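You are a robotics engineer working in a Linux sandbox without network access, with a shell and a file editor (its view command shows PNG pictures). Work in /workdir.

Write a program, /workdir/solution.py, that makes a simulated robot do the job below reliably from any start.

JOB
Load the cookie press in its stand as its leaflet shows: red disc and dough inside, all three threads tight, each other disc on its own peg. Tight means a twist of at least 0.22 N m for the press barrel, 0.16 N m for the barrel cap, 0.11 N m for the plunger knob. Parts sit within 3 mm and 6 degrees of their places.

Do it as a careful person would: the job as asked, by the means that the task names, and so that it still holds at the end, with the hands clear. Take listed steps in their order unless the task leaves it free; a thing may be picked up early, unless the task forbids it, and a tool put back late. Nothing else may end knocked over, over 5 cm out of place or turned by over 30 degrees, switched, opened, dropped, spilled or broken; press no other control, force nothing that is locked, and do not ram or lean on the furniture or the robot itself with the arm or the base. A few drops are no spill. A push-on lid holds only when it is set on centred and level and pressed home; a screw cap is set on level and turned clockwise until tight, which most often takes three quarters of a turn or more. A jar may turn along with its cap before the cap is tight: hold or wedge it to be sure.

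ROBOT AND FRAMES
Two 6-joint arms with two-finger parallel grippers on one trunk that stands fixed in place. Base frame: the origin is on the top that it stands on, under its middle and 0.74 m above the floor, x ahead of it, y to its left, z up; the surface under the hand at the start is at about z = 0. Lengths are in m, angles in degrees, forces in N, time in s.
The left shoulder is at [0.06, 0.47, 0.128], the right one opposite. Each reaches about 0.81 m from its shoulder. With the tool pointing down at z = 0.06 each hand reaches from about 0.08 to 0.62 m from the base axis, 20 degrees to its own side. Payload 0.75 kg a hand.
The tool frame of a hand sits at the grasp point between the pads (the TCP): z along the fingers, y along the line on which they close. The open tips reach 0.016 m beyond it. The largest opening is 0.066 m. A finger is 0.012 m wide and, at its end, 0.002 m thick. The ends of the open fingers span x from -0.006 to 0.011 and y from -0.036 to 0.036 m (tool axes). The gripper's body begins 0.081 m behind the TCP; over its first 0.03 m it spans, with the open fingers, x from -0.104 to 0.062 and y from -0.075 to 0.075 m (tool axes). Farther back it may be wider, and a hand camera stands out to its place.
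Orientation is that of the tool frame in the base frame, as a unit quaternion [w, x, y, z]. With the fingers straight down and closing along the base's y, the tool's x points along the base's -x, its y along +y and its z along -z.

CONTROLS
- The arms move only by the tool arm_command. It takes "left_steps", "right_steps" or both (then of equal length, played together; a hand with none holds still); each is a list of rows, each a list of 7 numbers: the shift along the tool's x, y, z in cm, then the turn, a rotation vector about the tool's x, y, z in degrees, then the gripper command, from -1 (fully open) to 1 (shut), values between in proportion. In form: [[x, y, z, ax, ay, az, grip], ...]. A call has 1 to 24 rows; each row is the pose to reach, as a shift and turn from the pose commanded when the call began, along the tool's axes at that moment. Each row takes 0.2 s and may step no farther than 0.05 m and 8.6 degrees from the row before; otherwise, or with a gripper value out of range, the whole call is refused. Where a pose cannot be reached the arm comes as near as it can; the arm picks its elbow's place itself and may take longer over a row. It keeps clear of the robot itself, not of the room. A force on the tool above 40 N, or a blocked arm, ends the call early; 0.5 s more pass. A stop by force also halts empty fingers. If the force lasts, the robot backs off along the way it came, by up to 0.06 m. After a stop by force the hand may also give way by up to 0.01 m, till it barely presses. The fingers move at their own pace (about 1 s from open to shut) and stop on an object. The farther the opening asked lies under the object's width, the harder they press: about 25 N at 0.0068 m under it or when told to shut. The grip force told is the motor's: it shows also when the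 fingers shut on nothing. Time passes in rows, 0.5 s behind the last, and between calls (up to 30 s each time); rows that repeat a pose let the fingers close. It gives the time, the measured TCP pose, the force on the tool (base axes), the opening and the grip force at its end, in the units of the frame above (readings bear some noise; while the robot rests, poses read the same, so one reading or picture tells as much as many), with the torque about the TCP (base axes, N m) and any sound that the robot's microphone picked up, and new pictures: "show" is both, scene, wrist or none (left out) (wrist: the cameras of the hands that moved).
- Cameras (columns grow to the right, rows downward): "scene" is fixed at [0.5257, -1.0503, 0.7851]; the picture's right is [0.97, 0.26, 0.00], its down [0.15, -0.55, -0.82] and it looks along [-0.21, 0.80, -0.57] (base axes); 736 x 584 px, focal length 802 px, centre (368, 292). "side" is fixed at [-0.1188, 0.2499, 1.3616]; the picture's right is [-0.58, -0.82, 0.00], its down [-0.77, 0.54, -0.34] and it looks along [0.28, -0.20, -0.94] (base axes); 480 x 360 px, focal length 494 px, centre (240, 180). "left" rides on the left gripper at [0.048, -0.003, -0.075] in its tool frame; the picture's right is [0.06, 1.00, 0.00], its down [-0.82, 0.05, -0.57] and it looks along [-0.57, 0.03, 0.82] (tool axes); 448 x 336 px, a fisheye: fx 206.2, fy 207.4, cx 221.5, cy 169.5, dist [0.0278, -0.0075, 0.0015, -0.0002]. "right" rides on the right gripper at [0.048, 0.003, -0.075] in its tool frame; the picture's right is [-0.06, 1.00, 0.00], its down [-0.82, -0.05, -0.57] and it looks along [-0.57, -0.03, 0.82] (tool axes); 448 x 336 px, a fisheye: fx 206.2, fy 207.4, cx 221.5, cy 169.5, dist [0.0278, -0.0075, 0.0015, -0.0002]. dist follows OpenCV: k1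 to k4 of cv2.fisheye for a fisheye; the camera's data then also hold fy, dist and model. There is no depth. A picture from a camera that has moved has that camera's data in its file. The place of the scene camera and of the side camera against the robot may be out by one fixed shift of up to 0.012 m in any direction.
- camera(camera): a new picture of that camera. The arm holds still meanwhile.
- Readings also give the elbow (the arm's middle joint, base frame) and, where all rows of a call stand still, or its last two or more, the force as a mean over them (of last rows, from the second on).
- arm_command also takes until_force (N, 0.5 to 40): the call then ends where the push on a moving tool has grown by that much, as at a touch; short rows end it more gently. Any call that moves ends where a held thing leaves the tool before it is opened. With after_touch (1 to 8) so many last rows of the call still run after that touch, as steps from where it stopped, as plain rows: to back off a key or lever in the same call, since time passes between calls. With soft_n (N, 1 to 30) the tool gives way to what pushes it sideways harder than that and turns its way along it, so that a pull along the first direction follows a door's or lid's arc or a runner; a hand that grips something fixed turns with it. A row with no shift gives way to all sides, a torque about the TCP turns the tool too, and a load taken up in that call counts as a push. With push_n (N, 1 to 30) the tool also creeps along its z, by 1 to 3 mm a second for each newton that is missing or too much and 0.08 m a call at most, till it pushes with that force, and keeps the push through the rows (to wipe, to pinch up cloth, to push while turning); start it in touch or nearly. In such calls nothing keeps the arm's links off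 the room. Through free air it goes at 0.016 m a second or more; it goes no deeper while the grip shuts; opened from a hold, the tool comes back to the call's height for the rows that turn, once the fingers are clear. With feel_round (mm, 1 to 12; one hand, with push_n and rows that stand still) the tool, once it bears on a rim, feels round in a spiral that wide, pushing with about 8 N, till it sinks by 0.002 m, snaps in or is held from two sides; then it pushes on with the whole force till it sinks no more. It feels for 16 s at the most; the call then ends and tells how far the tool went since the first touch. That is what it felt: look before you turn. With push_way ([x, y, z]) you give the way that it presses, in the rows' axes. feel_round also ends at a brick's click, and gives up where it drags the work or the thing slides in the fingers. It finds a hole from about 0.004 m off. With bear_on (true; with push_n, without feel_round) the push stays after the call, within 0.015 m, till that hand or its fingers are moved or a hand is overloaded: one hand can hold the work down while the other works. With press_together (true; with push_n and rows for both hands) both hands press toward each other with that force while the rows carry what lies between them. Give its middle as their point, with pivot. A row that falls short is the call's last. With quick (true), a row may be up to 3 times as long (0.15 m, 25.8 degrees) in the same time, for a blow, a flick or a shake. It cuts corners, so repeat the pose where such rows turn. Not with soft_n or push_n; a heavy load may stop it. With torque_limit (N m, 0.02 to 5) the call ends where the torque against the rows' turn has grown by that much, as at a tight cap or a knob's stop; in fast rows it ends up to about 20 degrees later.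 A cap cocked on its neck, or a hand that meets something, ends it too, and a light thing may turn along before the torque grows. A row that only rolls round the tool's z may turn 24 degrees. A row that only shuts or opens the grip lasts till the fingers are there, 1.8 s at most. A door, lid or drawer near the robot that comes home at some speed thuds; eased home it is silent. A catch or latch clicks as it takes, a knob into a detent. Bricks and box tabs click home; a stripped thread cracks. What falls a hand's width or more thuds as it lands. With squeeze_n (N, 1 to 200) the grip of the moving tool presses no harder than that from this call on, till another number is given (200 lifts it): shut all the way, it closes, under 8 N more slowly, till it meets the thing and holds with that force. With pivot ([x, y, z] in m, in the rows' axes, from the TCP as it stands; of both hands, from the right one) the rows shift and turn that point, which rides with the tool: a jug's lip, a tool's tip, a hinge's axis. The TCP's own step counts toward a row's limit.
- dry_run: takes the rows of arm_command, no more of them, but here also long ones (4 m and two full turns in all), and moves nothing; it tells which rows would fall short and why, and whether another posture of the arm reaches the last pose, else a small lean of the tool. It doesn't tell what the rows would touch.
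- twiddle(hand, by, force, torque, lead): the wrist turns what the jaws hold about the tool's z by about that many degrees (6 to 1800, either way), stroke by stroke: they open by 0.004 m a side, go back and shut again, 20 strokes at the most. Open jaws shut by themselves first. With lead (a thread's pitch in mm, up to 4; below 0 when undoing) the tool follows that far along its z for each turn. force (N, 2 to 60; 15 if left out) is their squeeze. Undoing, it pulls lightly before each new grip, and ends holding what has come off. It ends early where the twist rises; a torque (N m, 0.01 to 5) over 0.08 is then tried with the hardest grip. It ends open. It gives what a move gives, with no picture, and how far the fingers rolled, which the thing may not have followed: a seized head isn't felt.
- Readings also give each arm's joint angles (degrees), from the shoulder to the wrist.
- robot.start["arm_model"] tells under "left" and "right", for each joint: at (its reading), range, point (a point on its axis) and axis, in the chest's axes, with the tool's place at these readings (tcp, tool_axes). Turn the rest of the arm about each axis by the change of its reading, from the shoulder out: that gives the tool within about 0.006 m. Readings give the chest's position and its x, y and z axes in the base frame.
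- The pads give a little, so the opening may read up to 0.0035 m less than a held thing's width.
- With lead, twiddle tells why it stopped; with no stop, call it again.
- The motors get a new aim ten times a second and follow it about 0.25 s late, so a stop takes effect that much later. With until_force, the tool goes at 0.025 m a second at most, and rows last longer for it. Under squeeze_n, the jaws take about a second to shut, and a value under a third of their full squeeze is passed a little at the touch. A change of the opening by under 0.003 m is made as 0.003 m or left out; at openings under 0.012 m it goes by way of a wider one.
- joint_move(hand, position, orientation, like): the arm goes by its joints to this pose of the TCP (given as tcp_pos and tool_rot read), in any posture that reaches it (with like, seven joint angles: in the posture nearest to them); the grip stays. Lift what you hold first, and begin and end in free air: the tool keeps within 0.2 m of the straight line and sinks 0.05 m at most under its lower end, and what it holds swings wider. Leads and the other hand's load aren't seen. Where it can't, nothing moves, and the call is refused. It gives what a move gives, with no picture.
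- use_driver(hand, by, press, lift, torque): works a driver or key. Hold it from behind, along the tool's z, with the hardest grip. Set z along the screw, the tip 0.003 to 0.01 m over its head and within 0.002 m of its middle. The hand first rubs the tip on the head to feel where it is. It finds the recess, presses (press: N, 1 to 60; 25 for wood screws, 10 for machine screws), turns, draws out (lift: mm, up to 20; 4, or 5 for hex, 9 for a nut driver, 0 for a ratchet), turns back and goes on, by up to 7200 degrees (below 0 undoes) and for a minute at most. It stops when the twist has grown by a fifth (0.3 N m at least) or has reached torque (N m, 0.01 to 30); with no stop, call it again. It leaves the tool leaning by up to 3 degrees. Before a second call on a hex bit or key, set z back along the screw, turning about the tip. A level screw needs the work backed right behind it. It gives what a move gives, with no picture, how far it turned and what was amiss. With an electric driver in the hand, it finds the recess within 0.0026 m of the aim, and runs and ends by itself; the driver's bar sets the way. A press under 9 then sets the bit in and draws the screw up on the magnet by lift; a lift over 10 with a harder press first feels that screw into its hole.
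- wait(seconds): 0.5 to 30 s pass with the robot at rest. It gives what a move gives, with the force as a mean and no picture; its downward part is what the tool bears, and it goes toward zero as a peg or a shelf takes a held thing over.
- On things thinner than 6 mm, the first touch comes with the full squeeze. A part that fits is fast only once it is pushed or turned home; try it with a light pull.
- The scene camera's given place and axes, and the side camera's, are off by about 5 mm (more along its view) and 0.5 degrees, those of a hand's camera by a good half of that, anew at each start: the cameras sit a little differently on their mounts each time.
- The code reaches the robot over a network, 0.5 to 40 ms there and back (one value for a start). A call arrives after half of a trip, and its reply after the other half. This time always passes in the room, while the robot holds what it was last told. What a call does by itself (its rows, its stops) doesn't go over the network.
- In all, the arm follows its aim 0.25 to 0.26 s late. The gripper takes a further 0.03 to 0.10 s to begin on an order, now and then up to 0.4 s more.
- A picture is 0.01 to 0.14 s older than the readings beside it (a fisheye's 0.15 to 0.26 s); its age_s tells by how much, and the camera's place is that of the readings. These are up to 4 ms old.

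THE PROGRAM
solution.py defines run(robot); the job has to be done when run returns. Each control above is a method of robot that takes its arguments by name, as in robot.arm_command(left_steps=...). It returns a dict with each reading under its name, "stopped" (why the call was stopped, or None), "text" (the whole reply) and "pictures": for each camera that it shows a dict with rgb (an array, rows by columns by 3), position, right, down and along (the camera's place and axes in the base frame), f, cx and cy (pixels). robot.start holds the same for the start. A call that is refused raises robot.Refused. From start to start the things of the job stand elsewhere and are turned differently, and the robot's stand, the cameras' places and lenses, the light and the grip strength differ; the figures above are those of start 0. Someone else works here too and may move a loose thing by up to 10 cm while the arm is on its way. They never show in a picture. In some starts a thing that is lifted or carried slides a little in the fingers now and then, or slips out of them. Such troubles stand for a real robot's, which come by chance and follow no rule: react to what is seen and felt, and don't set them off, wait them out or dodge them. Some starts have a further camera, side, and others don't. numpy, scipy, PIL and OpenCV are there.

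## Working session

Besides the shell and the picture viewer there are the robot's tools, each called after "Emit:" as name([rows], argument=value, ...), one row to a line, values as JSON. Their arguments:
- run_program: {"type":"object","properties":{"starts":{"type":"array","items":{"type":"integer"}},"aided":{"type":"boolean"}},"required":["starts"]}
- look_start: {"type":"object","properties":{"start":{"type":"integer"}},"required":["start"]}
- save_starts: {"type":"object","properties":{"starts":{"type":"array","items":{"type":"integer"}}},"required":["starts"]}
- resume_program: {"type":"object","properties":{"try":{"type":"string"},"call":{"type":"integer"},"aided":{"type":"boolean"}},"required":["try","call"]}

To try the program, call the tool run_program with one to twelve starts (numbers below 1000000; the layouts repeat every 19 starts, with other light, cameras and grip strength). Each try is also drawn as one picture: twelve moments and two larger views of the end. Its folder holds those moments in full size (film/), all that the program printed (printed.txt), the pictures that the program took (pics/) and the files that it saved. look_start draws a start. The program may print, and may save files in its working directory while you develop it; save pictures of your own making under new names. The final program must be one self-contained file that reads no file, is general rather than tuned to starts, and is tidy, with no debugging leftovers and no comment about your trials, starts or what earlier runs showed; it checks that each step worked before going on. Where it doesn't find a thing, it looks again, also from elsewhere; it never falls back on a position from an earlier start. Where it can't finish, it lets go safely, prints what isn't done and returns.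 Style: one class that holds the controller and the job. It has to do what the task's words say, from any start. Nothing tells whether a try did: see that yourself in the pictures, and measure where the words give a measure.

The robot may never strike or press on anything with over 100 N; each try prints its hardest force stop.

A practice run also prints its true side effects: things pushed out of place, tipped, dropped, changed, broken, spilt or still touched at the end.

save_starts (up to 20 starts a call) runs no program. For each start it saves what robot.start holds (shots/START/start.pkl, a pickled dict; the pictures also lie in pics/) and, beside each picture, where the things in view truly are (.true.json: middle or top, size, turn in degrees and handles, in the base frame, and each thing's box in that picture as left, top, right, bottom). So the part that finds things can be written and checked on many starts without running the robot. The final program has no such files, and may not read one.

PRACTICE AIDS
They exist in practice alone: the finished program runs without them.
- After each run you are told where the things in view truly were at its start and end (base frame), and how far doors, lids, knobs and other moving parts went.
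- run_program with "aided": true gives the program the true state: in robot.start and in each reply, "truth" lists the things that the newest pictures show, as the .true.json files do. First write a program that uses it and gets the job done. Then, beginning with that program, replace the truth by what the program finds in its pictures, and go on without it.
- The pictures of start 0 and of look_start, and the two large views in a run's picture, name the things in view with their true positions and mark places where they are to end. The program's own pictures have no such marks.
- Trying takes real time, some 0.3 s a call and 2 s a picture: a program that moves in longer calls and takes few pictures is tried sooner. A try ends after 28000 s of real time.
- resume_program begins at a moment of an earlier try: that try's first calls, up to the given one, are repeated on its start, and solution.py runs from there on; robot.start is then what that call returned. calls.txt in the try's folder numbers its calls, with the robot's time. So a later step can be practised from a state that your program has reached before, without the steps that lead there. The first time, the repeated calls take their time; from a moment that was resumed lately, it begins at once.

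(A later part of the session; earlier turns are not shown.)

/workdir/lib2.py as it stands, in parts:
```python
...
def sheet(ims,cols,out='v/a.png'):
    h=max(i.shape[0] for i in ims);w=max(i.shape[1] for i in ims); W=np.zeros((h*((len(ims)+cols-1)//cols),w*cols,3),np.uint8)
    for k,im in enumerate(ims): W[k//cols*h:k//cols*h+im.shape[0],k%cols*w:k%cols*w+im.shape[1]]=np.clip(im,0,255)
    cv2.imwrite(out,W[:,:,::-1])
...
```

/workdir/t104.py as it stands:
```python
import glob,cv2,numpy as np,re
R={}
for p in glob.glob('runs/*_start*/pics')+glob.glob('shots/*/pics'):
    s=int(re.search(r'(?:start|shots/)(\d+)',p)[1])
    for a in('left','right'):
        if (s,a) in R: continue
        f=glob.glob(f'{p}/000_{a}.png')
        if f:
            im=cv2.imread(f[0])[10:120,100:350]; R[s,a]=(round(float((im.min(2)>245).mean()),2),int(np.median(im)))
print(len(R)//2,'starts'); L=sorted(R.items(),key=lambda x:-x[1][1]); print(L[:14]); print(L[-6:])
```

Emit:
save_starts(starts=[1120,1121,1122,1123,1124,1125,1126,1127,1128,1129,1130,1131,1132,1133,1134,1135,1136,1137,1138,1139])

```text
shots/1120: start.pkl, pics/000_scene.true.json, pics/000_right.true.json, pics/000_left.true.json, pics/000_side.true.json
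shots/1121: start.pkl, pics/000_scene.true.json, pics/000_right.true.json, pics/000_left.true.json, pics/000_side.true.json
shots/1122: start.pkl, pics/000_scene.true.json, pics/000_right.true.json, pics/000_left.true.json, pics/000_side.true.json
shots/1123: start.pkl, pics/000_scene.true.json, pics/000_right.true.json, pics/000_left.true.json, pics/000_side.true.json
shots/1124: start.pkl, pics/000_scene.true.json, pics/000_right.true.json, pics/000_left.true.json, pics/000_side.true.json
shots/1125: start.pkl, pics/000_scene.true.json, pics/000_right.true.json, pics/000_left.true.json, pics/000_side.true.json
shots/1126: start.pkl, pics/000_scene.true.json, pics/000_right.true.json, pics/000_left.true.json, pics/000_side.true.json
shots/1127: start.pkl, pics/000_scene.true.json, pics/000_right.true.json, pics/000_left.true.json, pics/000_side.true.json
shots/1128: start.pkl, pics/000_scene.true.json, pics/000_right.true.json, pics/000_left.true.json, pics/000_side.true.json
shots/1129: start.pkl, pics/000_scene.true.json, pics/000_right.true.json, pics/000_left.true.json, pics/000_side.true.json
shots/1130: start.pkl, pics/000_scene.true.json, pics/000_right.true.json, pics/000_left.true.json, pics/000_side.true.json
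shots/1131: start.pkl, pics/000_scene.true.json, pics/000_right.true.json, pics/000_left.true.json, pics/000_side.true.json
shots/1132: start.pkl, pics/000_scene.true.json, pics/000_right.true.json, pics/000_left.true.json, pics/000_side.true.json
shots/1133: start.pkl, pics/000_scene.true.json, pics/000_right.true.json, pics/000_left.true.json, pics/000_side.true.json
shots/1134: start.pkl, pics/000_scene.true.json, pics/000_right.true.json, pics/000_left.true.json, pics/000_side.true.json
shots/1135: start.pkl, pics/000_scene.true.json, pics/000_right.true.json, pics/000_left.true.json, pics/000_side.true.json
shots/1136: start.pkl, pics/000_scene.true.json, pics/000_right.true.json, pics/000_left.true.json, pics/000_side.true.json
shots/1137: start.pkl, pics/000_scene.true.json, pics/000_right.true.json, pics/000_left.true.json, pics/000_side.true.json
shots/1138: start.pkl, pics/000_scene.true.json, pics/000_right.true.json, pics/000_left.true.json, pics/000_side.true.json
shots/1139: start.pkl, pics/000_scene.true.json, pics/000_right.true.json, pics/000_left.true.json, pics/000_side.true.json
```

```bash
cd /workdir && cat >> t104.py <<'E'
from lib2 import sheet
ims=[]
for (s,a),v in L[:12]+L[-4:]:
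    f=(glob.glob(f'shots/{s}/pics/000_{a}.png')+glob.glob(f'runs/*_start{s}/pics/000_{a}.png'))[0]; im=np.ascontiguousarray(cv2.imread(f)[:,:,::-1]); cv2.putText(im,f'{s} {a} L{s%19}',(150,330),0,.6,(255,0,0),2); ims.append(im)
sheet(ims,4)
E
python3 t104.py
```

```text
204 starts
[((1099, 'right'), (0.9, 255)), ((158, 'right'), (0.53, 254)), ((1019, 'left'), (0.2, 233)), ((1046, 'left'), (0.04, 208)), ((1016, 'left'), (0.01, 207)), ((1038, 'left'), (0.0, 207)), ((1019, 'right'), (0.02, 203)), ((1103, 'right'), (0.01, 199)), ((138, 'right'), (0.01, 198)), ((1092, 'right'), (0.02, 198)), ((1002, 'right'), (0.01, 198)), ((1063, 'left'), (0.02, 197)), ((1137, 'right'), (0.02, 196)), ((1056, 'left'), (0.0, 195))]
[((1126, 'right'), (0.0, 121)), ((1121, 'right'), (0.0, 120)), ((13, 'right'), (0.0, 119)), ((1067, 'left'), (0.0, 117)), ((133, 'right'), (0.0, 113)), ((1077, 'left'), (0.0, 106))]
```

View /workdir/v/a.png

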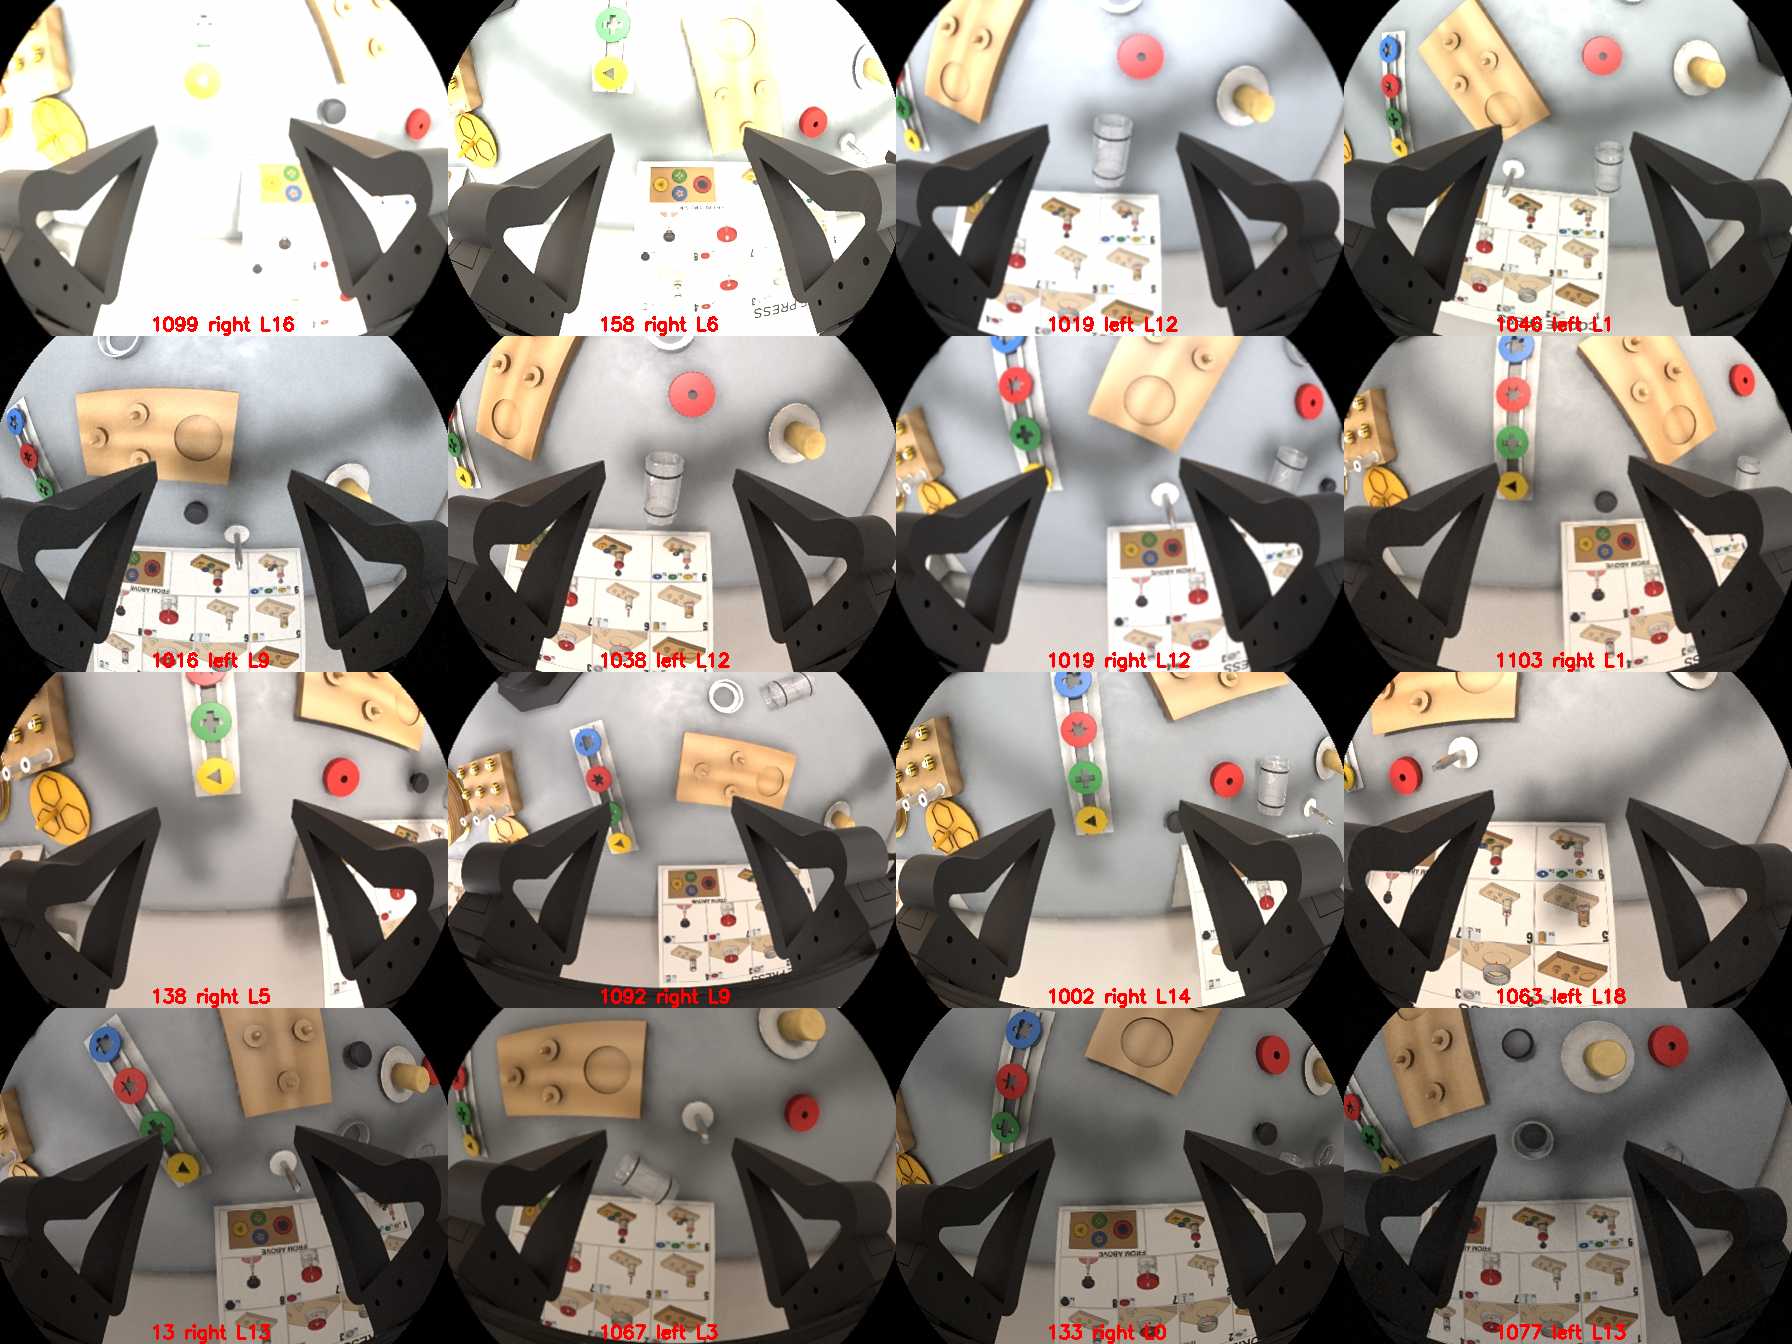

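```bash
cd /workdir && wc -l src/*.py solution.py && diff solution.py solution_095.py
```

```text
   243 src/a_head.py
   319 src/b_vision.py
   103 src/b_vision2.py
   365 src/c_motion.py
   148 src/d_see.py
   219 src/d_see2.py
    25 src/e_hands.py
   384 src/e_hands2.py
   207 src/f_screw.py
    98 src/g_job.py
     4 src/z_run.py
  2115 solution.py
  4230 total
1347,1350c1347,1348
<         for distance, aside in ((0.17, 0), (0.2, 0), (0.2, 35), (0.23, -35)):
<             target = apply(self.stand, point)
<             towards = (self.bearing(arm, target) if yaw is None else yaw) + aside * DEG
<             view = self.overlook(arm, target, distance + np.array([0, 0.03, 0.07, 0.11]), pitches, towards)
---
>         for distance in (0.17, 0.2, 0.23):
>             view = self.overlook(arm, apply(self.stand, point), distance + np.array([0, 0.03, 0.07, 0.11]), pitches, yaw)
```

```bash
cd /workdir && cat src/a_head.py src/b_vision.py
```

```text
"""Load the cookie press as its leaflet shows.

The leaflet's order is: nose ring into the stand, red disc into the ring, barrel, dough,
plunger, cap, knob, and last the blue, green and yellow discs onto their pegs.

The arms' readings are some degrees off, so each arm first calibrates itself on the stand,
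whose shape is known. Parts are then found and measured with the hand cameras. Lengths are
in metres and angles in radians; poses are 4 x 4 matrices in the base frame.
"""
from contextlib import contextmanager, suppress
from itertools import product
from types import SimpleNamespace

import cv2
import numpy as np
from scipy.optimize import least_squares
from scipy.spatial.transform import Rotation

DEG = np.pi / 180
UP = np.array([0.0, 0.0, 1.0])

# The arm: its six joints among the seven that are read, and its gripper.
JOINTS = [0, 1, 3, 4, 5, 6]
OPENING = 0.066
PAD = np.array([0.004, 0, 0.010])
TURNING_PAD = np.array([0.001, 0, 0.010])
CAMERA = np.array([0.048, 0, -0.075])
LEAST_BEND = 9 * DEG
# How far each joint rests from its aim after a falling and after a rising move: with no load,
# and for each metre of the lever on which the arm's weight acts.
BARE_LAG = np.array([[0.2, 0.2, 0.55, 0.2, 0.3, 0.25], [-0.2, -0.28, -0.03, -0.25, -0.18, -0.25]]) * DEG
LOAD_LAG = np.array([[0, 4.3, 1.7, 3.5, 3.8, 0], [0, 1.5, 0, 3.5, 0.4, 0]]) * DEG
# Spheres (x, y, z, radius) in the tool frame; a finger's y counts from its pad.
FINGER_SPHERES = np.array([[4, 2, 10, 4], [2, 7, -8, 9], [0, 13, -28, 16], [8, 17, -50, 20], [-14, 17, -55, 18]]) / 1e3
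BODY_SPHERES = np.array([[-6, y, -98, 28] for y in (-50, -25, 0, 25, 50)] + [
    [49, 0, -78, 15], [-85, 0, -112, 31], [-48, 0, -125, 25], [0, 0, -145, 40], [0, 0, -195, 40]]) / 1e3
FINGER_OUTLINE = np.array([[9, 0, 15], [-1, 0, 15], [-27, 7, -52], [-32, 8, -75], [-32, 90, -80], [20, 90, -80],
                           [25, 32, -57], [27, 26, -44], [19.5, 25, -37.5]]) / 1e3
MAST_SPHERES = np.array([[0, 0, 20, 55], [0, 0, 70, 45]] + [[-0.3 * z, 0, 90 + z, 28] for z in range(20, 420, 30)]) / 1e3

# The stand, with x from its well to its end peg.
STAND_HALF = np.array([0.115, 0.065])
STAND_TOP = 0.0273
WELL_X, WELL_RADIUS = -0.068, 0.032
BOSS_RADIUS, BOSS_TOP, PEG_TOP = 0.014, 0.0378, 0.055
PEGS = {"blue": (0.012, 0.032), "green": (0.012, -0.032), "yellow": (0.076, 0.0)}
DISCS = ("red", *PEGS)

# The parts, in the leaflet's order. A part's frame sits in the middle of its foot, with z along
# its axis. The pads take it at `grip`, where it is `width` wide, and part to `opening` to let go.
# Over the table, its foot meets what receives it at `rim`, has entered below `inside`, is let go
# at `release` and rests at `seat`.
PARTS = {name: SimpleNamespace(receiver=receiver, **dict(zip(
    ("radius", "height", "grip", "width", "opening", "rim", "inside", "release", "seat"), np.array(sizes) / 1e3)))
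    for name, receiver, *sizes in (
        ("ring", "stand", 31, 20, 14, 62, 66, 28, 25.5, 22, 22),
        ("red", "ring", 26, 6, 9, 52, 58, 42, 44, 44, 25),
        ("barrel", "ring", 26.5, 100, 65, 53, 66, 42, 39, 36, 36),
        ("dough", "barrel", 21.5, 60, 52, 41, 56, 131, 125, 96, 31),
        ("plunger", "barrel", 23, 90, 68, 12, 40, 131, 125, 91, 91),
        ("cap", "barrel", 31, 17, 9, 62, 66, 131, 128, 124, 124),
        ("knob", "plunger", 20, 31, 21, 40, 56, 181, 181.5, 177, 177),
        ("blue", "stand", 26, 6, 5, 52, 58, 55, 49, 38, 38),
        ("green", "stand", 26, 6, 5, 52, 58, 55, 49, 38, 38),
        ("yellow", "stand", 26, 6, 5, 52, 58, 55, 49, 38, 38))}
# The turned parts' outlines, as radius and height in mm from foot to top.
PROFILES = {
    "ring": [(30.8, 0), (30.8, 19.6)],
    "barrel": [(26.5, 0), (26.5, 100)],
    "dough": [(18, 0), (21.2, 2.5), (21.3, 57.5), (18, 60)],
    "plunger": [(23, 0), (23, 7), (5.8, 7.5), (5.8, 75.5), (3.6, 77.5), (3.6, 88.5), (2.6, 89.6)],
    "cap": [(30.4, 0), (30.4, 16), (29.6, 17)],
    "knob": [(10.4, 0), (10.5, 9), (18.4, 14), (19.9, 24), (15.8, 29.8)],
    **{name: [(25.2, 0), (25.9, 1), (25.9, 5), (25.2, 6)] for name in DISCS}}
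# How a part enters a close fit: its lean, and how far its low edge first keeps off the wall and then dips past the rim.
EASING = {"ring": (12 * DEG, 0.003, 0.0045), "barrel": (12 * DEG, 0.005, 0.009),
          "plunger": (8 * DEG, 0.003, 0.006), "cap": (8 * DEG, 0.003, 0.006)}
# Where a part that doesn't enter is tried in turn, in steps ahead and aside.
GROPING = (0, 0), (0, 0), (1, 0), (-1, 0), (0, 1), (0, -1), (2, 0), (-2, 0), (1, 1), (-1, -1), (1, -1), (-1, 1)
# The angles, in degrees, by which a part that has fallen may be tipped.
TIPPED = {"ring": (90, 180), "barrel": (0,), "dough": (90,), "plunger": (103,), "cap": (92, 180), "knob": (60, 90, 180)}
SAUCER_FLOOR, DRAINER_TOP = 0.004, 0.013
# Forces in N: the grip that doesn't dent the dough, and the push at which a part is taken to bear.
DOUGH_SQUEEZE, LIGHT_TOUCH = 4, 4.5
# The cap's foot is at this height when its hole meets the tip of the plunger's rod.
ROD_ENTRY = 0.167

# While one hand turns a part by `grip` till a mean of its wrist's `readings` is `torque`, which allows for
# the joints' friction, the other keeps `base` from turning along, at `height`. Tight, the part rests at `seat`.
THREADS = {
    "barrel": SimpleNamespace(grip=0.085, turns=1.5, seat=0.031, torque=0.36, readings=2, base="ring", height=0.039,
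                              pad=PAD, leans=(45, 55, 65)),
    "cap": SimpleNamespace(grip=0.009, turns=1.5, seat=0.119, torque=0.3, readings=3, base="barrel", height=0.085,
                           pad=PAD, leans=(70, 78, 85)),
    "knob": SimpleNamespace(grip=0.021, turns=6.0, seat=0.170, torque=0.055, readings=8, base="plunger", height=0.152,
                            pad=PAD - 0.004 * UP, leans=(85, -85))}
RUNNING_TORQUE = 0.33
KNOB_PUSH = 20

# How far a first guess may be off, as three shifts and three turns: for the stand, for a part that lies loose, seen from afar
# or from near, one that has fallen, one that other pictures have placed, one that sits in the stand, one just put there that
# is upright, cocked or leaning, and one between the pads (tool axes).
STANDING = (0.01, 0.01, 0.0004, 0.003, 0.003, 0.05)
AFAR = (0.005, 0.005, 1e-4, 1e-4, 1e-4, 0.1)
NEAR = (0.005, 0.005, 0.001, 1e-4, 1e-4, 0.1)
FALLEN = (0.008, 0.008, 0.008, 0.2, 0.2, 0.2)
VIEWED = (0.0015, 0.0015, 0.0015, 0.01, 0.01, 0.01)
SEATED = (0.003, 0.003, 0.0007, 0.01, 0.01, 1e-4)
UPRIGHT = (0.001, 0.001, 0.004, 0.005, 0.005, 1e-4)
COCKED = (0.001, 0.001, 0.004, 0.06, 0.06, 1e-4)
LEANING = (0.003, 0.003, 0.002, 0.06, 0.06, 1e-4)
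GRIPPED = (0.002, 0.0005, 0.002, 0.01, 0.08, 0.01)

# The leaflet leans away from the robot; its frame sits in the middle of its foot.
LEAFLET_HALF_WIDTH, LEAFLET_DEPTH, LEAFLET_HEIGHT = 0.21, 0.193, 0.265

# The parts of the table on which things are looked for: least and greatest x and y.
TABLE = np.array([[-0.04, -0.46], [0.66, 0.52]])
LEAFLET_AREA = np.array([[0.33, -0.22], [0.65, 0.22]])
TABLE_BACK = 0.42
CLUTTER_CELL = 0.004
# The table stands in a corner: how far ahead and to the left the arms may go.
ROOM = (0.73, 0.59)

ATTEMPTS = 8


class Trouble(Exception):
    """A step did not go as planned."""


# ---------------------------------------------------------------- geometry

def pose(position=(0, 0, 0), rotation=None):
    result = np.eye(4)
    result[:3, 3] = position
    if rotation is not None:
        result[:3, :3] = rotation
    return result


def turn(vector):
    """Rotation matrix of a rotation vector."""
    return cv2.Rodrigues(np.asarray(vector, float))[0]


def turn_y(angle):
    c, s = np.cos(angle), np.sin(angle)
    return np.array([[c, 0, s], [0, 1, 0], [-s, 0, c]])


def turn_z(angle):
    c, s = np.cos(angle), np.sin(angle)
    return np.array([[c, -s, 0], [s, c, 0], [0, 0, 1]])


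def nudge(x):
    """Pose of a shift x[:3] and a rotation vector x[3:]."""
    return pose(x[:3], turn(x[3:]))


def as_nudge(frame):
    return np.r_[frame[:3, 3], Rotation.from_matrix(frame[:3, :3]).as_rotvec()]


def inverse(frame):
    return pose(-frame[:3, :3].T @ frame[:3, 3], frame[:3, :3].T)


def apply(frame, points):
    return np.asarray(points) @ frame[:3, :3].T + frame[:3, 3]


def shifted(frame, shift):
    return pose(frame[:3, 3] + shift, frame[:3, :3])


def heading(vector):
    return np.arctan2(vector[1], vector[0])


def length(vector):
    return np.linalg.norm(vector, axis=-1)


def wrapped(angle):
    return (angle + np.pi) % (2 * np.pi) - np.pi


def pointing(yaw, pitch=0.0):
    """Tool axes with the fingers down, leaning by `pitch` toward the heading `yaw`."""
    return turn_z(yaw) @ turn_y(np.pi - pitch)


def grasp_frame(height, lean, pad=PAD):
    """A part's frame in the tool frame, when the pads hold it at `height` and lean from its axis."""
    axes = pointing(0, lean)
    return inverse(pose(height * UP - axes @ pad, axes))


def on_table(x, y, yaw=0.0, z=0.0):
    return pose((x, y, z), turn_z(yaw))


def about(point, vector):
    """The motion that turns everything about a point by a rotation vector."""
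    return pose(point, turn(vector)) @ pose(-point)


def middle(name, frame):
    return apply(frame, PARTS[name].height / 2 * UP)


def tilt(frame):
    return np.arccos(np.clip(frame[2, 2], -1, 1))


def end_for_end(name):
    return pose(PARTS[name].height * UP, turn_y(np.pi))


def resting(name, angle=0.0, z=0.0):
    """A part's pose with its middle over the origin, tipped by `angle` and with its lowest point at the height `z`."""
    axes = turn_y(angle)
    return pose((-axes[0, 2] * PARTS[name].height / 2, 0, z - (hull_points(name) @ axes[2]).min()), axes)


def resting_poses(name, fallen=False):
    """The ways in which a loose part may rest over the origin, each with the headings that look different and its odds."""
    angles = [90 if name == "barrel" else 0, *TIPPED.get(name, ()) * fallen]
    trays = [SAUCER_FLOOR] if name == "dough" else [DRAINER_TOP] if name in DISCS else []
    yaws = np.arange(0, 180 if name in ("barrel", "dough") else 360, 7.5 if PARTS[name].height > 0.05 else 15) * DEG
    return [(resting(name, angle * DEG, z), yaws if angle % 180 else (0,), -0.05 * rank)
            for (rank, z), angle in product(enumerate(trays + [0] + [STAND_TOP] * fallen), angles)]


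def top(name, frame):
    return apply(frame, hull_points(name))[:, 2].max()


def is_tipped(name, frame):
    """Whether a part has to be stood up first; the barrel can be taken as it lies."""
    return name != "barrel" and tilt(frame) > 45 * DEG


# ---------------------------------------------------------------- cameras

def project(view, points):
    """Pixels of points in a fisheye picture."""
    local = (points - view.pose[:3, 3]) @ view.pose[:3, :3]
    radius = np.hypot(local[..., 0], local[..., 1]) + 1e-12
    angle = np.arctan2(radius, local[..., 2])
    bent = angle * np.polyval(view.lens, np.minimum(angle, 1.6) ** 2)
    return view.centre + view.focal * local[..., :2] * (bent / radius)[..., None]


def sample(image, pixels):
    """Bilinear samples of an image at a two-dimensional array of pixels; zero outside it."""
    pixels = pixels.astype(np.float32)
    return cv2.remap(image, pixels[..., 0], pixels[..., 1], cv2.INTER_LINEAR)


def blurred(image, sigma):
    return cv2.GaussianBlur(image, (0, 0), sigma)


def open_pixels(view, tool, gap):
    """One where the picture shows the room, zero on the fingers and outside the lens's circle."""
    rows, columns = view.rgb.shape[:2]
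    mask = np.zeros((rows, columns), np.uint8)
    cv2.circle(mask, tuple(int(c) for c in view.centre), int(1.1 * view.focal[0]), 1, -1)
    corners = FINGER_OUTLINE + (0, gap / 2, 0)
    outline = np.linspace(corners, np.roll(corners, -1, 0), 8, axis=1).reshape(-1, 3)
    for side in (-1, 1):
        cv2.fillPoly(mask, [project(view, apply(tool, outline * (1, side, 1))).round().astype(np.int32)], 0)
    return cv2.erode(mask, np.ones((2 * view.margin + 1,) * 2, np.uint8)).astype(np.float32)


def balanced(rgb, free):
    """The picture with its greys made neutral."""
    rgb = rgb.astype(np.float32)
    pixels = rgb[::3, ::3][free[::3, ::3] > 0]
    greys = pixels[(np.ptp(pixels, axis=1) < 0.2 * pixels.max(1)) & (pixels.max(1) < 245) & (pixels.min(1) > 50)]
    if len(greys) < 200:
        return rgb
    tint = np.median(greys / greys.mean(1, keepdims=True), axis=0)
    return (rgb / tint).astype(np.float32)


def channel(view, name):
    """An image that is bright where the picture has the named colour; for "any", the picture itself."""
    r, g, b = view.rgb[..., 0], view.rgb[..., 1], view.rgb[..., 2]
    return {"light": lambda: (r + g + b) / 3, "dark": lambda: -(r + g + b) / 3, "wood": lambda: r - b,
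            "red": lambda: r - 1.5 * g + 0.5 * b, "green": lambda: g - np.maximum(r, b), "blue": lambda: b - g,
            "yellow": lambda: np.minimum(r, g) - b, "steel": lambda: b, "any": lambda: view.rgb}[name]()


def hide(view, points):
    """The same view with the outline of some points masked."""
    hull = cv2.convexHull(project(view, points).round().astype(np.int32))
    cover = cv2.dilate(cv2.fillConvexPoly(np.zeros_like(view.free), hull, 1), np.ones((5, 5)))
    return SimpleNamespace(**{**vars(view), "free": view.free * (1 - cover)})


def hull_points(name):
    """Points that enclose a part."""
    return np.vstack([circle(radius, z, None, count=16).points for radius, z in np.array(PROFILES[name]) / 1e3])


def tint(view, colour, frame, radius):
    """How strongly a level circle has a colour, in the median."""
    pixels = project(view, apply(frame, circle(radius, 0, None, count=24).points))[None]
    return np.median(sample(channel(view, colour), pixels) / (sample(channel(view, "light"), pixels) + 10))


# ---------------------------------------------------------------- fitting shapes to edges
# A shape is a function from the eye's place in its own frame to the curves that show from
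# there. A curve runs so that its colour lies on the left, seen from the eye.

def curve(points, tangents, colour, weight=1.0):
    return SimpleNamespace(points=points, tangents=tangents, colour=colour, weight=weight)


def line(start, end, colour, weight=1.0, spacing=0.005):
    start, end = np.array(start, float), np.array(end, float)
    count = max(2, int(length(end - start) / spacing))
    points = start + (np.arange(count)[:, None] + 0.5) / count * (end - start)
    return curve(points, np.tile(end - start, (count, 1)), colour, weight)


def circle(radius, z, colour, inside=True, weight=1.0, centre=(0, 0), shown=None, count=60):
    """A circle seen from above, with its colour inside or outside; `shown` picks points by place and outward way."""
    angles = np.arange(count) * 2 * np.pi / count
    outward = np.c_[np.cos(angles), np.sin(angles), np.zeros(count)]
    points = radius * outward + (*centre, z)
    keep = shown(points, outward) if shown else slice(None)
    return curve(points[keep], np.cross(UP, outward)[keep] * (1 if inside else -1), colour, weight)


def outline(eye, profile, colour, weight=1.0):
    """The outline of a solid turned about z; its profile (radius, z in mm) runs from foot to top."""
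    profile = np.array([(0, profile[0][1]), *profile, (0, profile[-1][1])]) / 1e3
    normals = np.diff(profile, axis=0)[:, ::-1] * (1, -1)

    def facing(points, outward, k):
        return ((eye - points) * (normals[k, 0] * outward + normals[k, 1] * UP)).sum(1) > 0

    curves = [circle(*profile[k], colour, upper, weight, count=int(16 + 1600 * profile[k, 0]),
                     shown=lambda p, o: (facing(p, o, k) == upper) & (facing(p, o, k - 1) != upper))
              for k in range(1, len(profile) - 1) for upper in (True, False)]
    for low, high, normal in zip(profile[1:-2], profile[2:-1], normals[1:-1]):
        cosine = (low[0] - normal[1] / normal[0] * (eye[2] - low[1])) / (length(eye[:2]) + 1e-9)
        for side in (1, -1) if abs(cosine) < 1 else ():
            outward = turn_z(heading(eye) + side * np.arccos(cosine))[:, 0]
            ends = [radius * outward + z * UP for radius, z in (low, high)]
            curves.append(line(*ends[::side], colour, weight, 0.004))
    heights = np.linspace(0, profile[-1, 1], 30)
    radii = np.interp(heights, *profile[1:-1, ::-1].T, left=0)
    for each in curves:
        rays = (eye - each.points)[:, None]
        crossings = each.points[:, None] + rays * ((heights - each.points[:, 2:]) / (rays[..., 2] + 1e-9))[..., None]
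        bare = (length(crossings[..., :2]) > radii - 1e-4).all(1)
        each.points, each.tangents = each.points[bare], each.tangents[bare]
    return curves


def stand_shape(eye):
    corners = np.c_[STAND_HALF * [(-1, -1), (1, -1), (1, 1), (-1, 1)], np.full(4, STAND_TOP)]
    curves = []
    for start, end in zip(corners, np.roll(corners, -1, 0)):
        facing = (eye - start) @ np.cross(end - start, UP) / length(end - start) / length(eye)
        if not 0 < facing < 0.15:
            curves.append(line(start, end, "wood"))
        if facing > 0.15:
            curves.append(line(start * (1, 1, 0), end * (1, 1, 0), "wood", 0.2))
    curves.append(circle(WELL_RADIUS, STAND_TOP, "light", inside=False, centre=(WELL_X, 0), count=48))
    return curves + [circle(BOSS_RADIUS, BOSS_TOP, "light", weight=0.5, centre=peg, count=20) for peg in PEGS.values()]


def part_shape(name):
    """The edges by which a part is known."""
    def near(points, outward, eye):
        return ((eye - points) * outward).sum(1) > 0.3 * length(eye - points)

    def ring(eye):
        def past_rim(points, _):
            return length((points + (eye - points) * 0.0175 / (eye[2] - 0.0025))[:, :2]) < 0.026

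        return [circle(0.0305, 0.019, "steel"), circle(0.0275, 0.019, "steel", inside=False),
                circle(0.0207, 0.0025, "any", inside=False, shown=past_rim)]

    def barrel(eye):
        bands = product((0.018, 0.082), (-1, 1))
        if length(eye[:2]) < 0.3 * length(eye):
            return [circle(0.026 + 0.0012 * way, z, "dark", way > 0, count=30) for z, way in bands]
        return [circle(0.0265, z + 0.0017 * way, "dark", way < 0, shown=lambda p, o: near(p, o, eye)) for z, way in bands]

    def plunger(eye):
        shoulder = circle(0.0036, 0.0775, "any", shown=lambda p, o: near(p, o, eye), count=24)
        return outline(eye, PROFILES["plunger"], "any") + [shoulder]

    def cap(eye):
        return outline(eye, PROFILES["cap"], "red") + [circle(0.0065, 0.017, "red", inside=False, count=16)]

    def plain(eye):
        return outline(eye, PROFILES[name], {"dough": "wood", "knob": "dark"}.get(name, name))

    return {"ring": ring, "barrel": barrel, "plunger": plunger, "cap": cap}.get(name, plain)


def loose_shape(name, frame):
    """The edges by which a part is known as it lies. Tipped over, ring and cap are cups with a hole in their floor."""
    if name not in ("ring", "cap") or not is_tipped(name, frame):
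        return part_shape(name)
    colour, hole, mouth, floor, back = ("any", 0.0207, 0.0195, 0.0025, 0) if name == "ring" else ("red", 0.0065, 0, 0.013, 0.017)

    def cup(eye):
        def past_rim(points, _):
            return length((points + (eye - points) * (mouth - floor) / (eye[2] - floor))[:, :2]) < 0.026

        curves, side = outline(eye, PROFILES[name], colour), np.sign(mouth - back) * (eye[2] - back) / length(eye)
        if side > 0.45:
            curves.append(circle(hole, floor, colour, inside=eye[2] < floor, weight=3, shown=past_rim, count=40))
        if side < -0.45:
            curves.append(circle(hole, back, colour, inside=eye[2] < back, weight=3, count=40))
        return curves

    return cup


def rod_shape(eye):
    """The sides of the plunger's rod, where they show against the cap."""
    return [curve(each.points, -each.tangents, "red") for each in outline(eye, [(5.8, 51), (5.8, 75.5)], "red")[-2:]]


def held_dough_shape(way, gap):
    """The dough between the pads: flattened to `gap` along a unit vector, and shaded by the hand."""
    share = max(0.99 - gap / (2 * PARTS["dough"].radius), 0)
    return lambda eye: [curve(each.points - share * np.outer(each.points @ way, way), each.tangents, each.colour)
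                        for each in outline(eye, PROFILES["dough"], "any")]


def find_edges(view, shape, frame, reach):
    """For each point of a shape: the strongest edge within `reach` pixels across its curve."""
    steps = np.arange(-reach - 1, reach + 1.01, 0.5)
    images, found = {}, [(np.zeros((0, 3)), np.zeros((0, 2)), np.zeros((0, 2)), np.zeros(0), np.zeros(0))]
    for each in shape(apply(inverse(frame), view.pose[:3, 3])):
        if not len(each.points):
            continue
        if each.colour not in images:
            images[each.colour] = blurred(channel(view, each.colour), max(0.5, reach / 10))
        pixels = project(view, apply(frame, each.points))
        along = project(view, apply(frame, each.points + 1e-4 * each.tangents)) - pixels
        along /= length(along)[:, None] + 1e-15
        across = along[:, ::-1] * (-1, 1)
        probes = pixels[:, None] + steps[:, None] * across[:, None]
        profile = sum(sample(images[each.colour], probes + k * along[:, None]) for k in (-1, 0, 1)) / 3
        slope = (profile[:, :-4] - profile[:, 4:]) / 2
        free = sample(view.free, probes)[:, 2:-2] > 0.99
        slope = (length(slope) / 2 if each.colour == "any" else slope) * free
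        peak = np.argmax(slope * np.exp(-0.5 * (steps[2:-2] / reach) ** 2), axis=1)
        inner = np.clip(peak, 1, slope.shape[1] - 2)
        before, top, after = (slope[np.arange(len(peak)), inner + k] for k in (-1, 0, 1))
        offset = steps[inner + 2] + np.clip(0.25 * (before - after) / np.minimum(before - 2 * top + after, -1e-6), -0.4, 0.4)
        visible = free[:, slope.shape[1] // 2] * each.weight
        strength = np.clip((top - 1.2) / 5, 0, 1) * (peak == inner) * (before > 0) * (after > 0)
        found.append((each.points, pixels + offset[:, None] * across, across, visible, strength))
    return [np.concatenate(column) for column in zip(*found)]


def fit(views, shape, frame, doubt, reaches=(8, 4, 2.5, 2.5), pivot=None):
    """Move a shape's pose till its curves lie on the pictures' edges.

    `doubt` is the spread of the first guess: three shifts and three turns in the frame `pivot`.
    `share` in the result is the part of the visible outline that fits.
    """
    pivot = pose(frame[:3, 3]) if pivot is None else pivot
    local = inverse(pivot) @ frame
    prior = 1 / np.asarray(doubt, float) ** 2
    x = np.zeros(6)
    for reach in reaches:
        edges = [(view, *find_edges(view, shape, pivot @ nudge(x) @ local, reach)) for view in views]
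        visible, strength = (np.concatenate([each[k] for each in edges]) for k in (4, 5))

        def misses(x):
            moved = pivot @ nudge(x) @ local
            return np.concatenate([((project(view, apply(moved, points)) - pixels) * across).sum(1)
                                   for view, points, pixels, across, _, _ in edges])

        miss = misses(x)
        slopes = np.stack([(misses(x + 1e-5 * e) - miss) / 1e-5 for e in np.eye(6)], axis=1)
        step = np.zeros(6)
        for scale in reach * np.array([0.8, 0.5, 0.3, 0.2, 0.2]):
            weights = visible * strength / (1 + ((miss + slopes @ step) / scale) ** 2) / (0.25 * reach) ** 2
            information = slopes.T @ (slopes * weights[:, None])
            step = -np.linalg.solve(information + np.diag(prior), slopes.T @ (weights * miss) + prior * x)
        x = x + step
    tolerance = 0.7 + 0.06 / min(length((view.pose - frame)[:3, 3]) for view in views)
    support = (visible * np.minimum(2 * strength, 1) * (np.abs(misses(x)) < tolerance)).sum()
    return SimpleNamespace(pose=pivot @ nudge(x) @ local, information=information, support=support,
                           share=support / max(visible.sum(), 1), visible=visible.sum())


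def leaning_barrels(view, frame):
    """Fits of a barrel that leans from `frame` to one side or another, with its ring on the well's edge."""
    centre = middle("barrel", frame)
    guesses = [about(centre, 10 * DEG * turn_z(yaw)[:, 0]) @ shifted(frame, 0.004 * UP) for yaw in np.arange(0, 360, 60) * DEG]
    return [fit([view], part_shape("barrel"), guess, LEANING, (10, 5, 2.5, 2.5), pose(centre)) for guess in guesses]


def ring_signs(views, foot):
    """How much pictures show of the ring and the red disc at a barrel's foot."""
    ring = foot @ pose((PARTS["ring"].seat - THREADS["barrel"].seat) * UP)
    return sum(fit([view], lambda eye: outline(eye, PROFILES["ring"], "any"), ring, VIEWED, (3, 2.5)).share
               + tint(view, "red", foot, 0.015) for view in views)


def best_supported(fits):
    return max(fits, key=lambda each: each.support)


def shows(name, seen):
    """Whether a fit is good enough to be the part; one of the barrel's two bands alone is not."""
    return seen.visible > 8 and seen.share > (0.65 if name == "barrel" else 0.45)


# ---------------------------------------------------------------- searching the table

def table_grid(cell, z, bounds=TABLE):
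    x, y = np.meshgrid(*(np.arange(bounds[0][k], bounds[1][k], cell) for k in (0, 1)))
    return np.stack([x, y, np.full(x.shape, z)], axis=-1)


def kernel_grid(cell, radius):
    steps = np.arange(-int(radius / cell), int(radius / cell) + 1) * cell
    return np.meshgrid(steps, steps)


def matched(image, kernel):
    return cv2.filter2D(image.astype(np.float32), -1, kernel.astype(np.float32), borderType=cv2.BORDER_CONSTANT)


def is_wood(rgb):
    r, g, b = rgb[..., 0], rgb[..., 1], rgb[..., 2]
    return (r - b > 0.3 * r + 4) & (g - b > 0.3 * (r - b)) & (g - b < 0.72 * (r - b))


def stand_guess(view):
    """The pose at which the stand's top covers the most wood in one picture, up to a half turn."""
    cell = 0.005
    grid = table_grid(cell, STAND_TOP)
    pixels = project(view, grid)
    wood = np.where(is_wood(sample(view.rgb, pixels)), 1.0, -1.0) * (sample(view.free, pixels) > 0.99)
    x, y = kernel_grid(cell, 0.16)
    best, guess = -np.inf, None
    for yaw in np.arange(0, 180, 4) * DEG:
        beyond = np.maximum(np.abs(x * np.cos(yaw) + y * np.sin(yaw)) - STAND_HALF[0],
                            np.abs(y * np.cos(yaw) - x * np.sin(yaw)) - STAND_HALF[1])
        score = matched(wood, (beyond < 0) - 0.7 * ((beyond > 0) & (beyond < 0.02)))
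        if score.max() > best:
            best, guess = score.max(), on_table(*grid.reshape(-1, 3)[score.argmax(), :2], yaw)
    return guess
```

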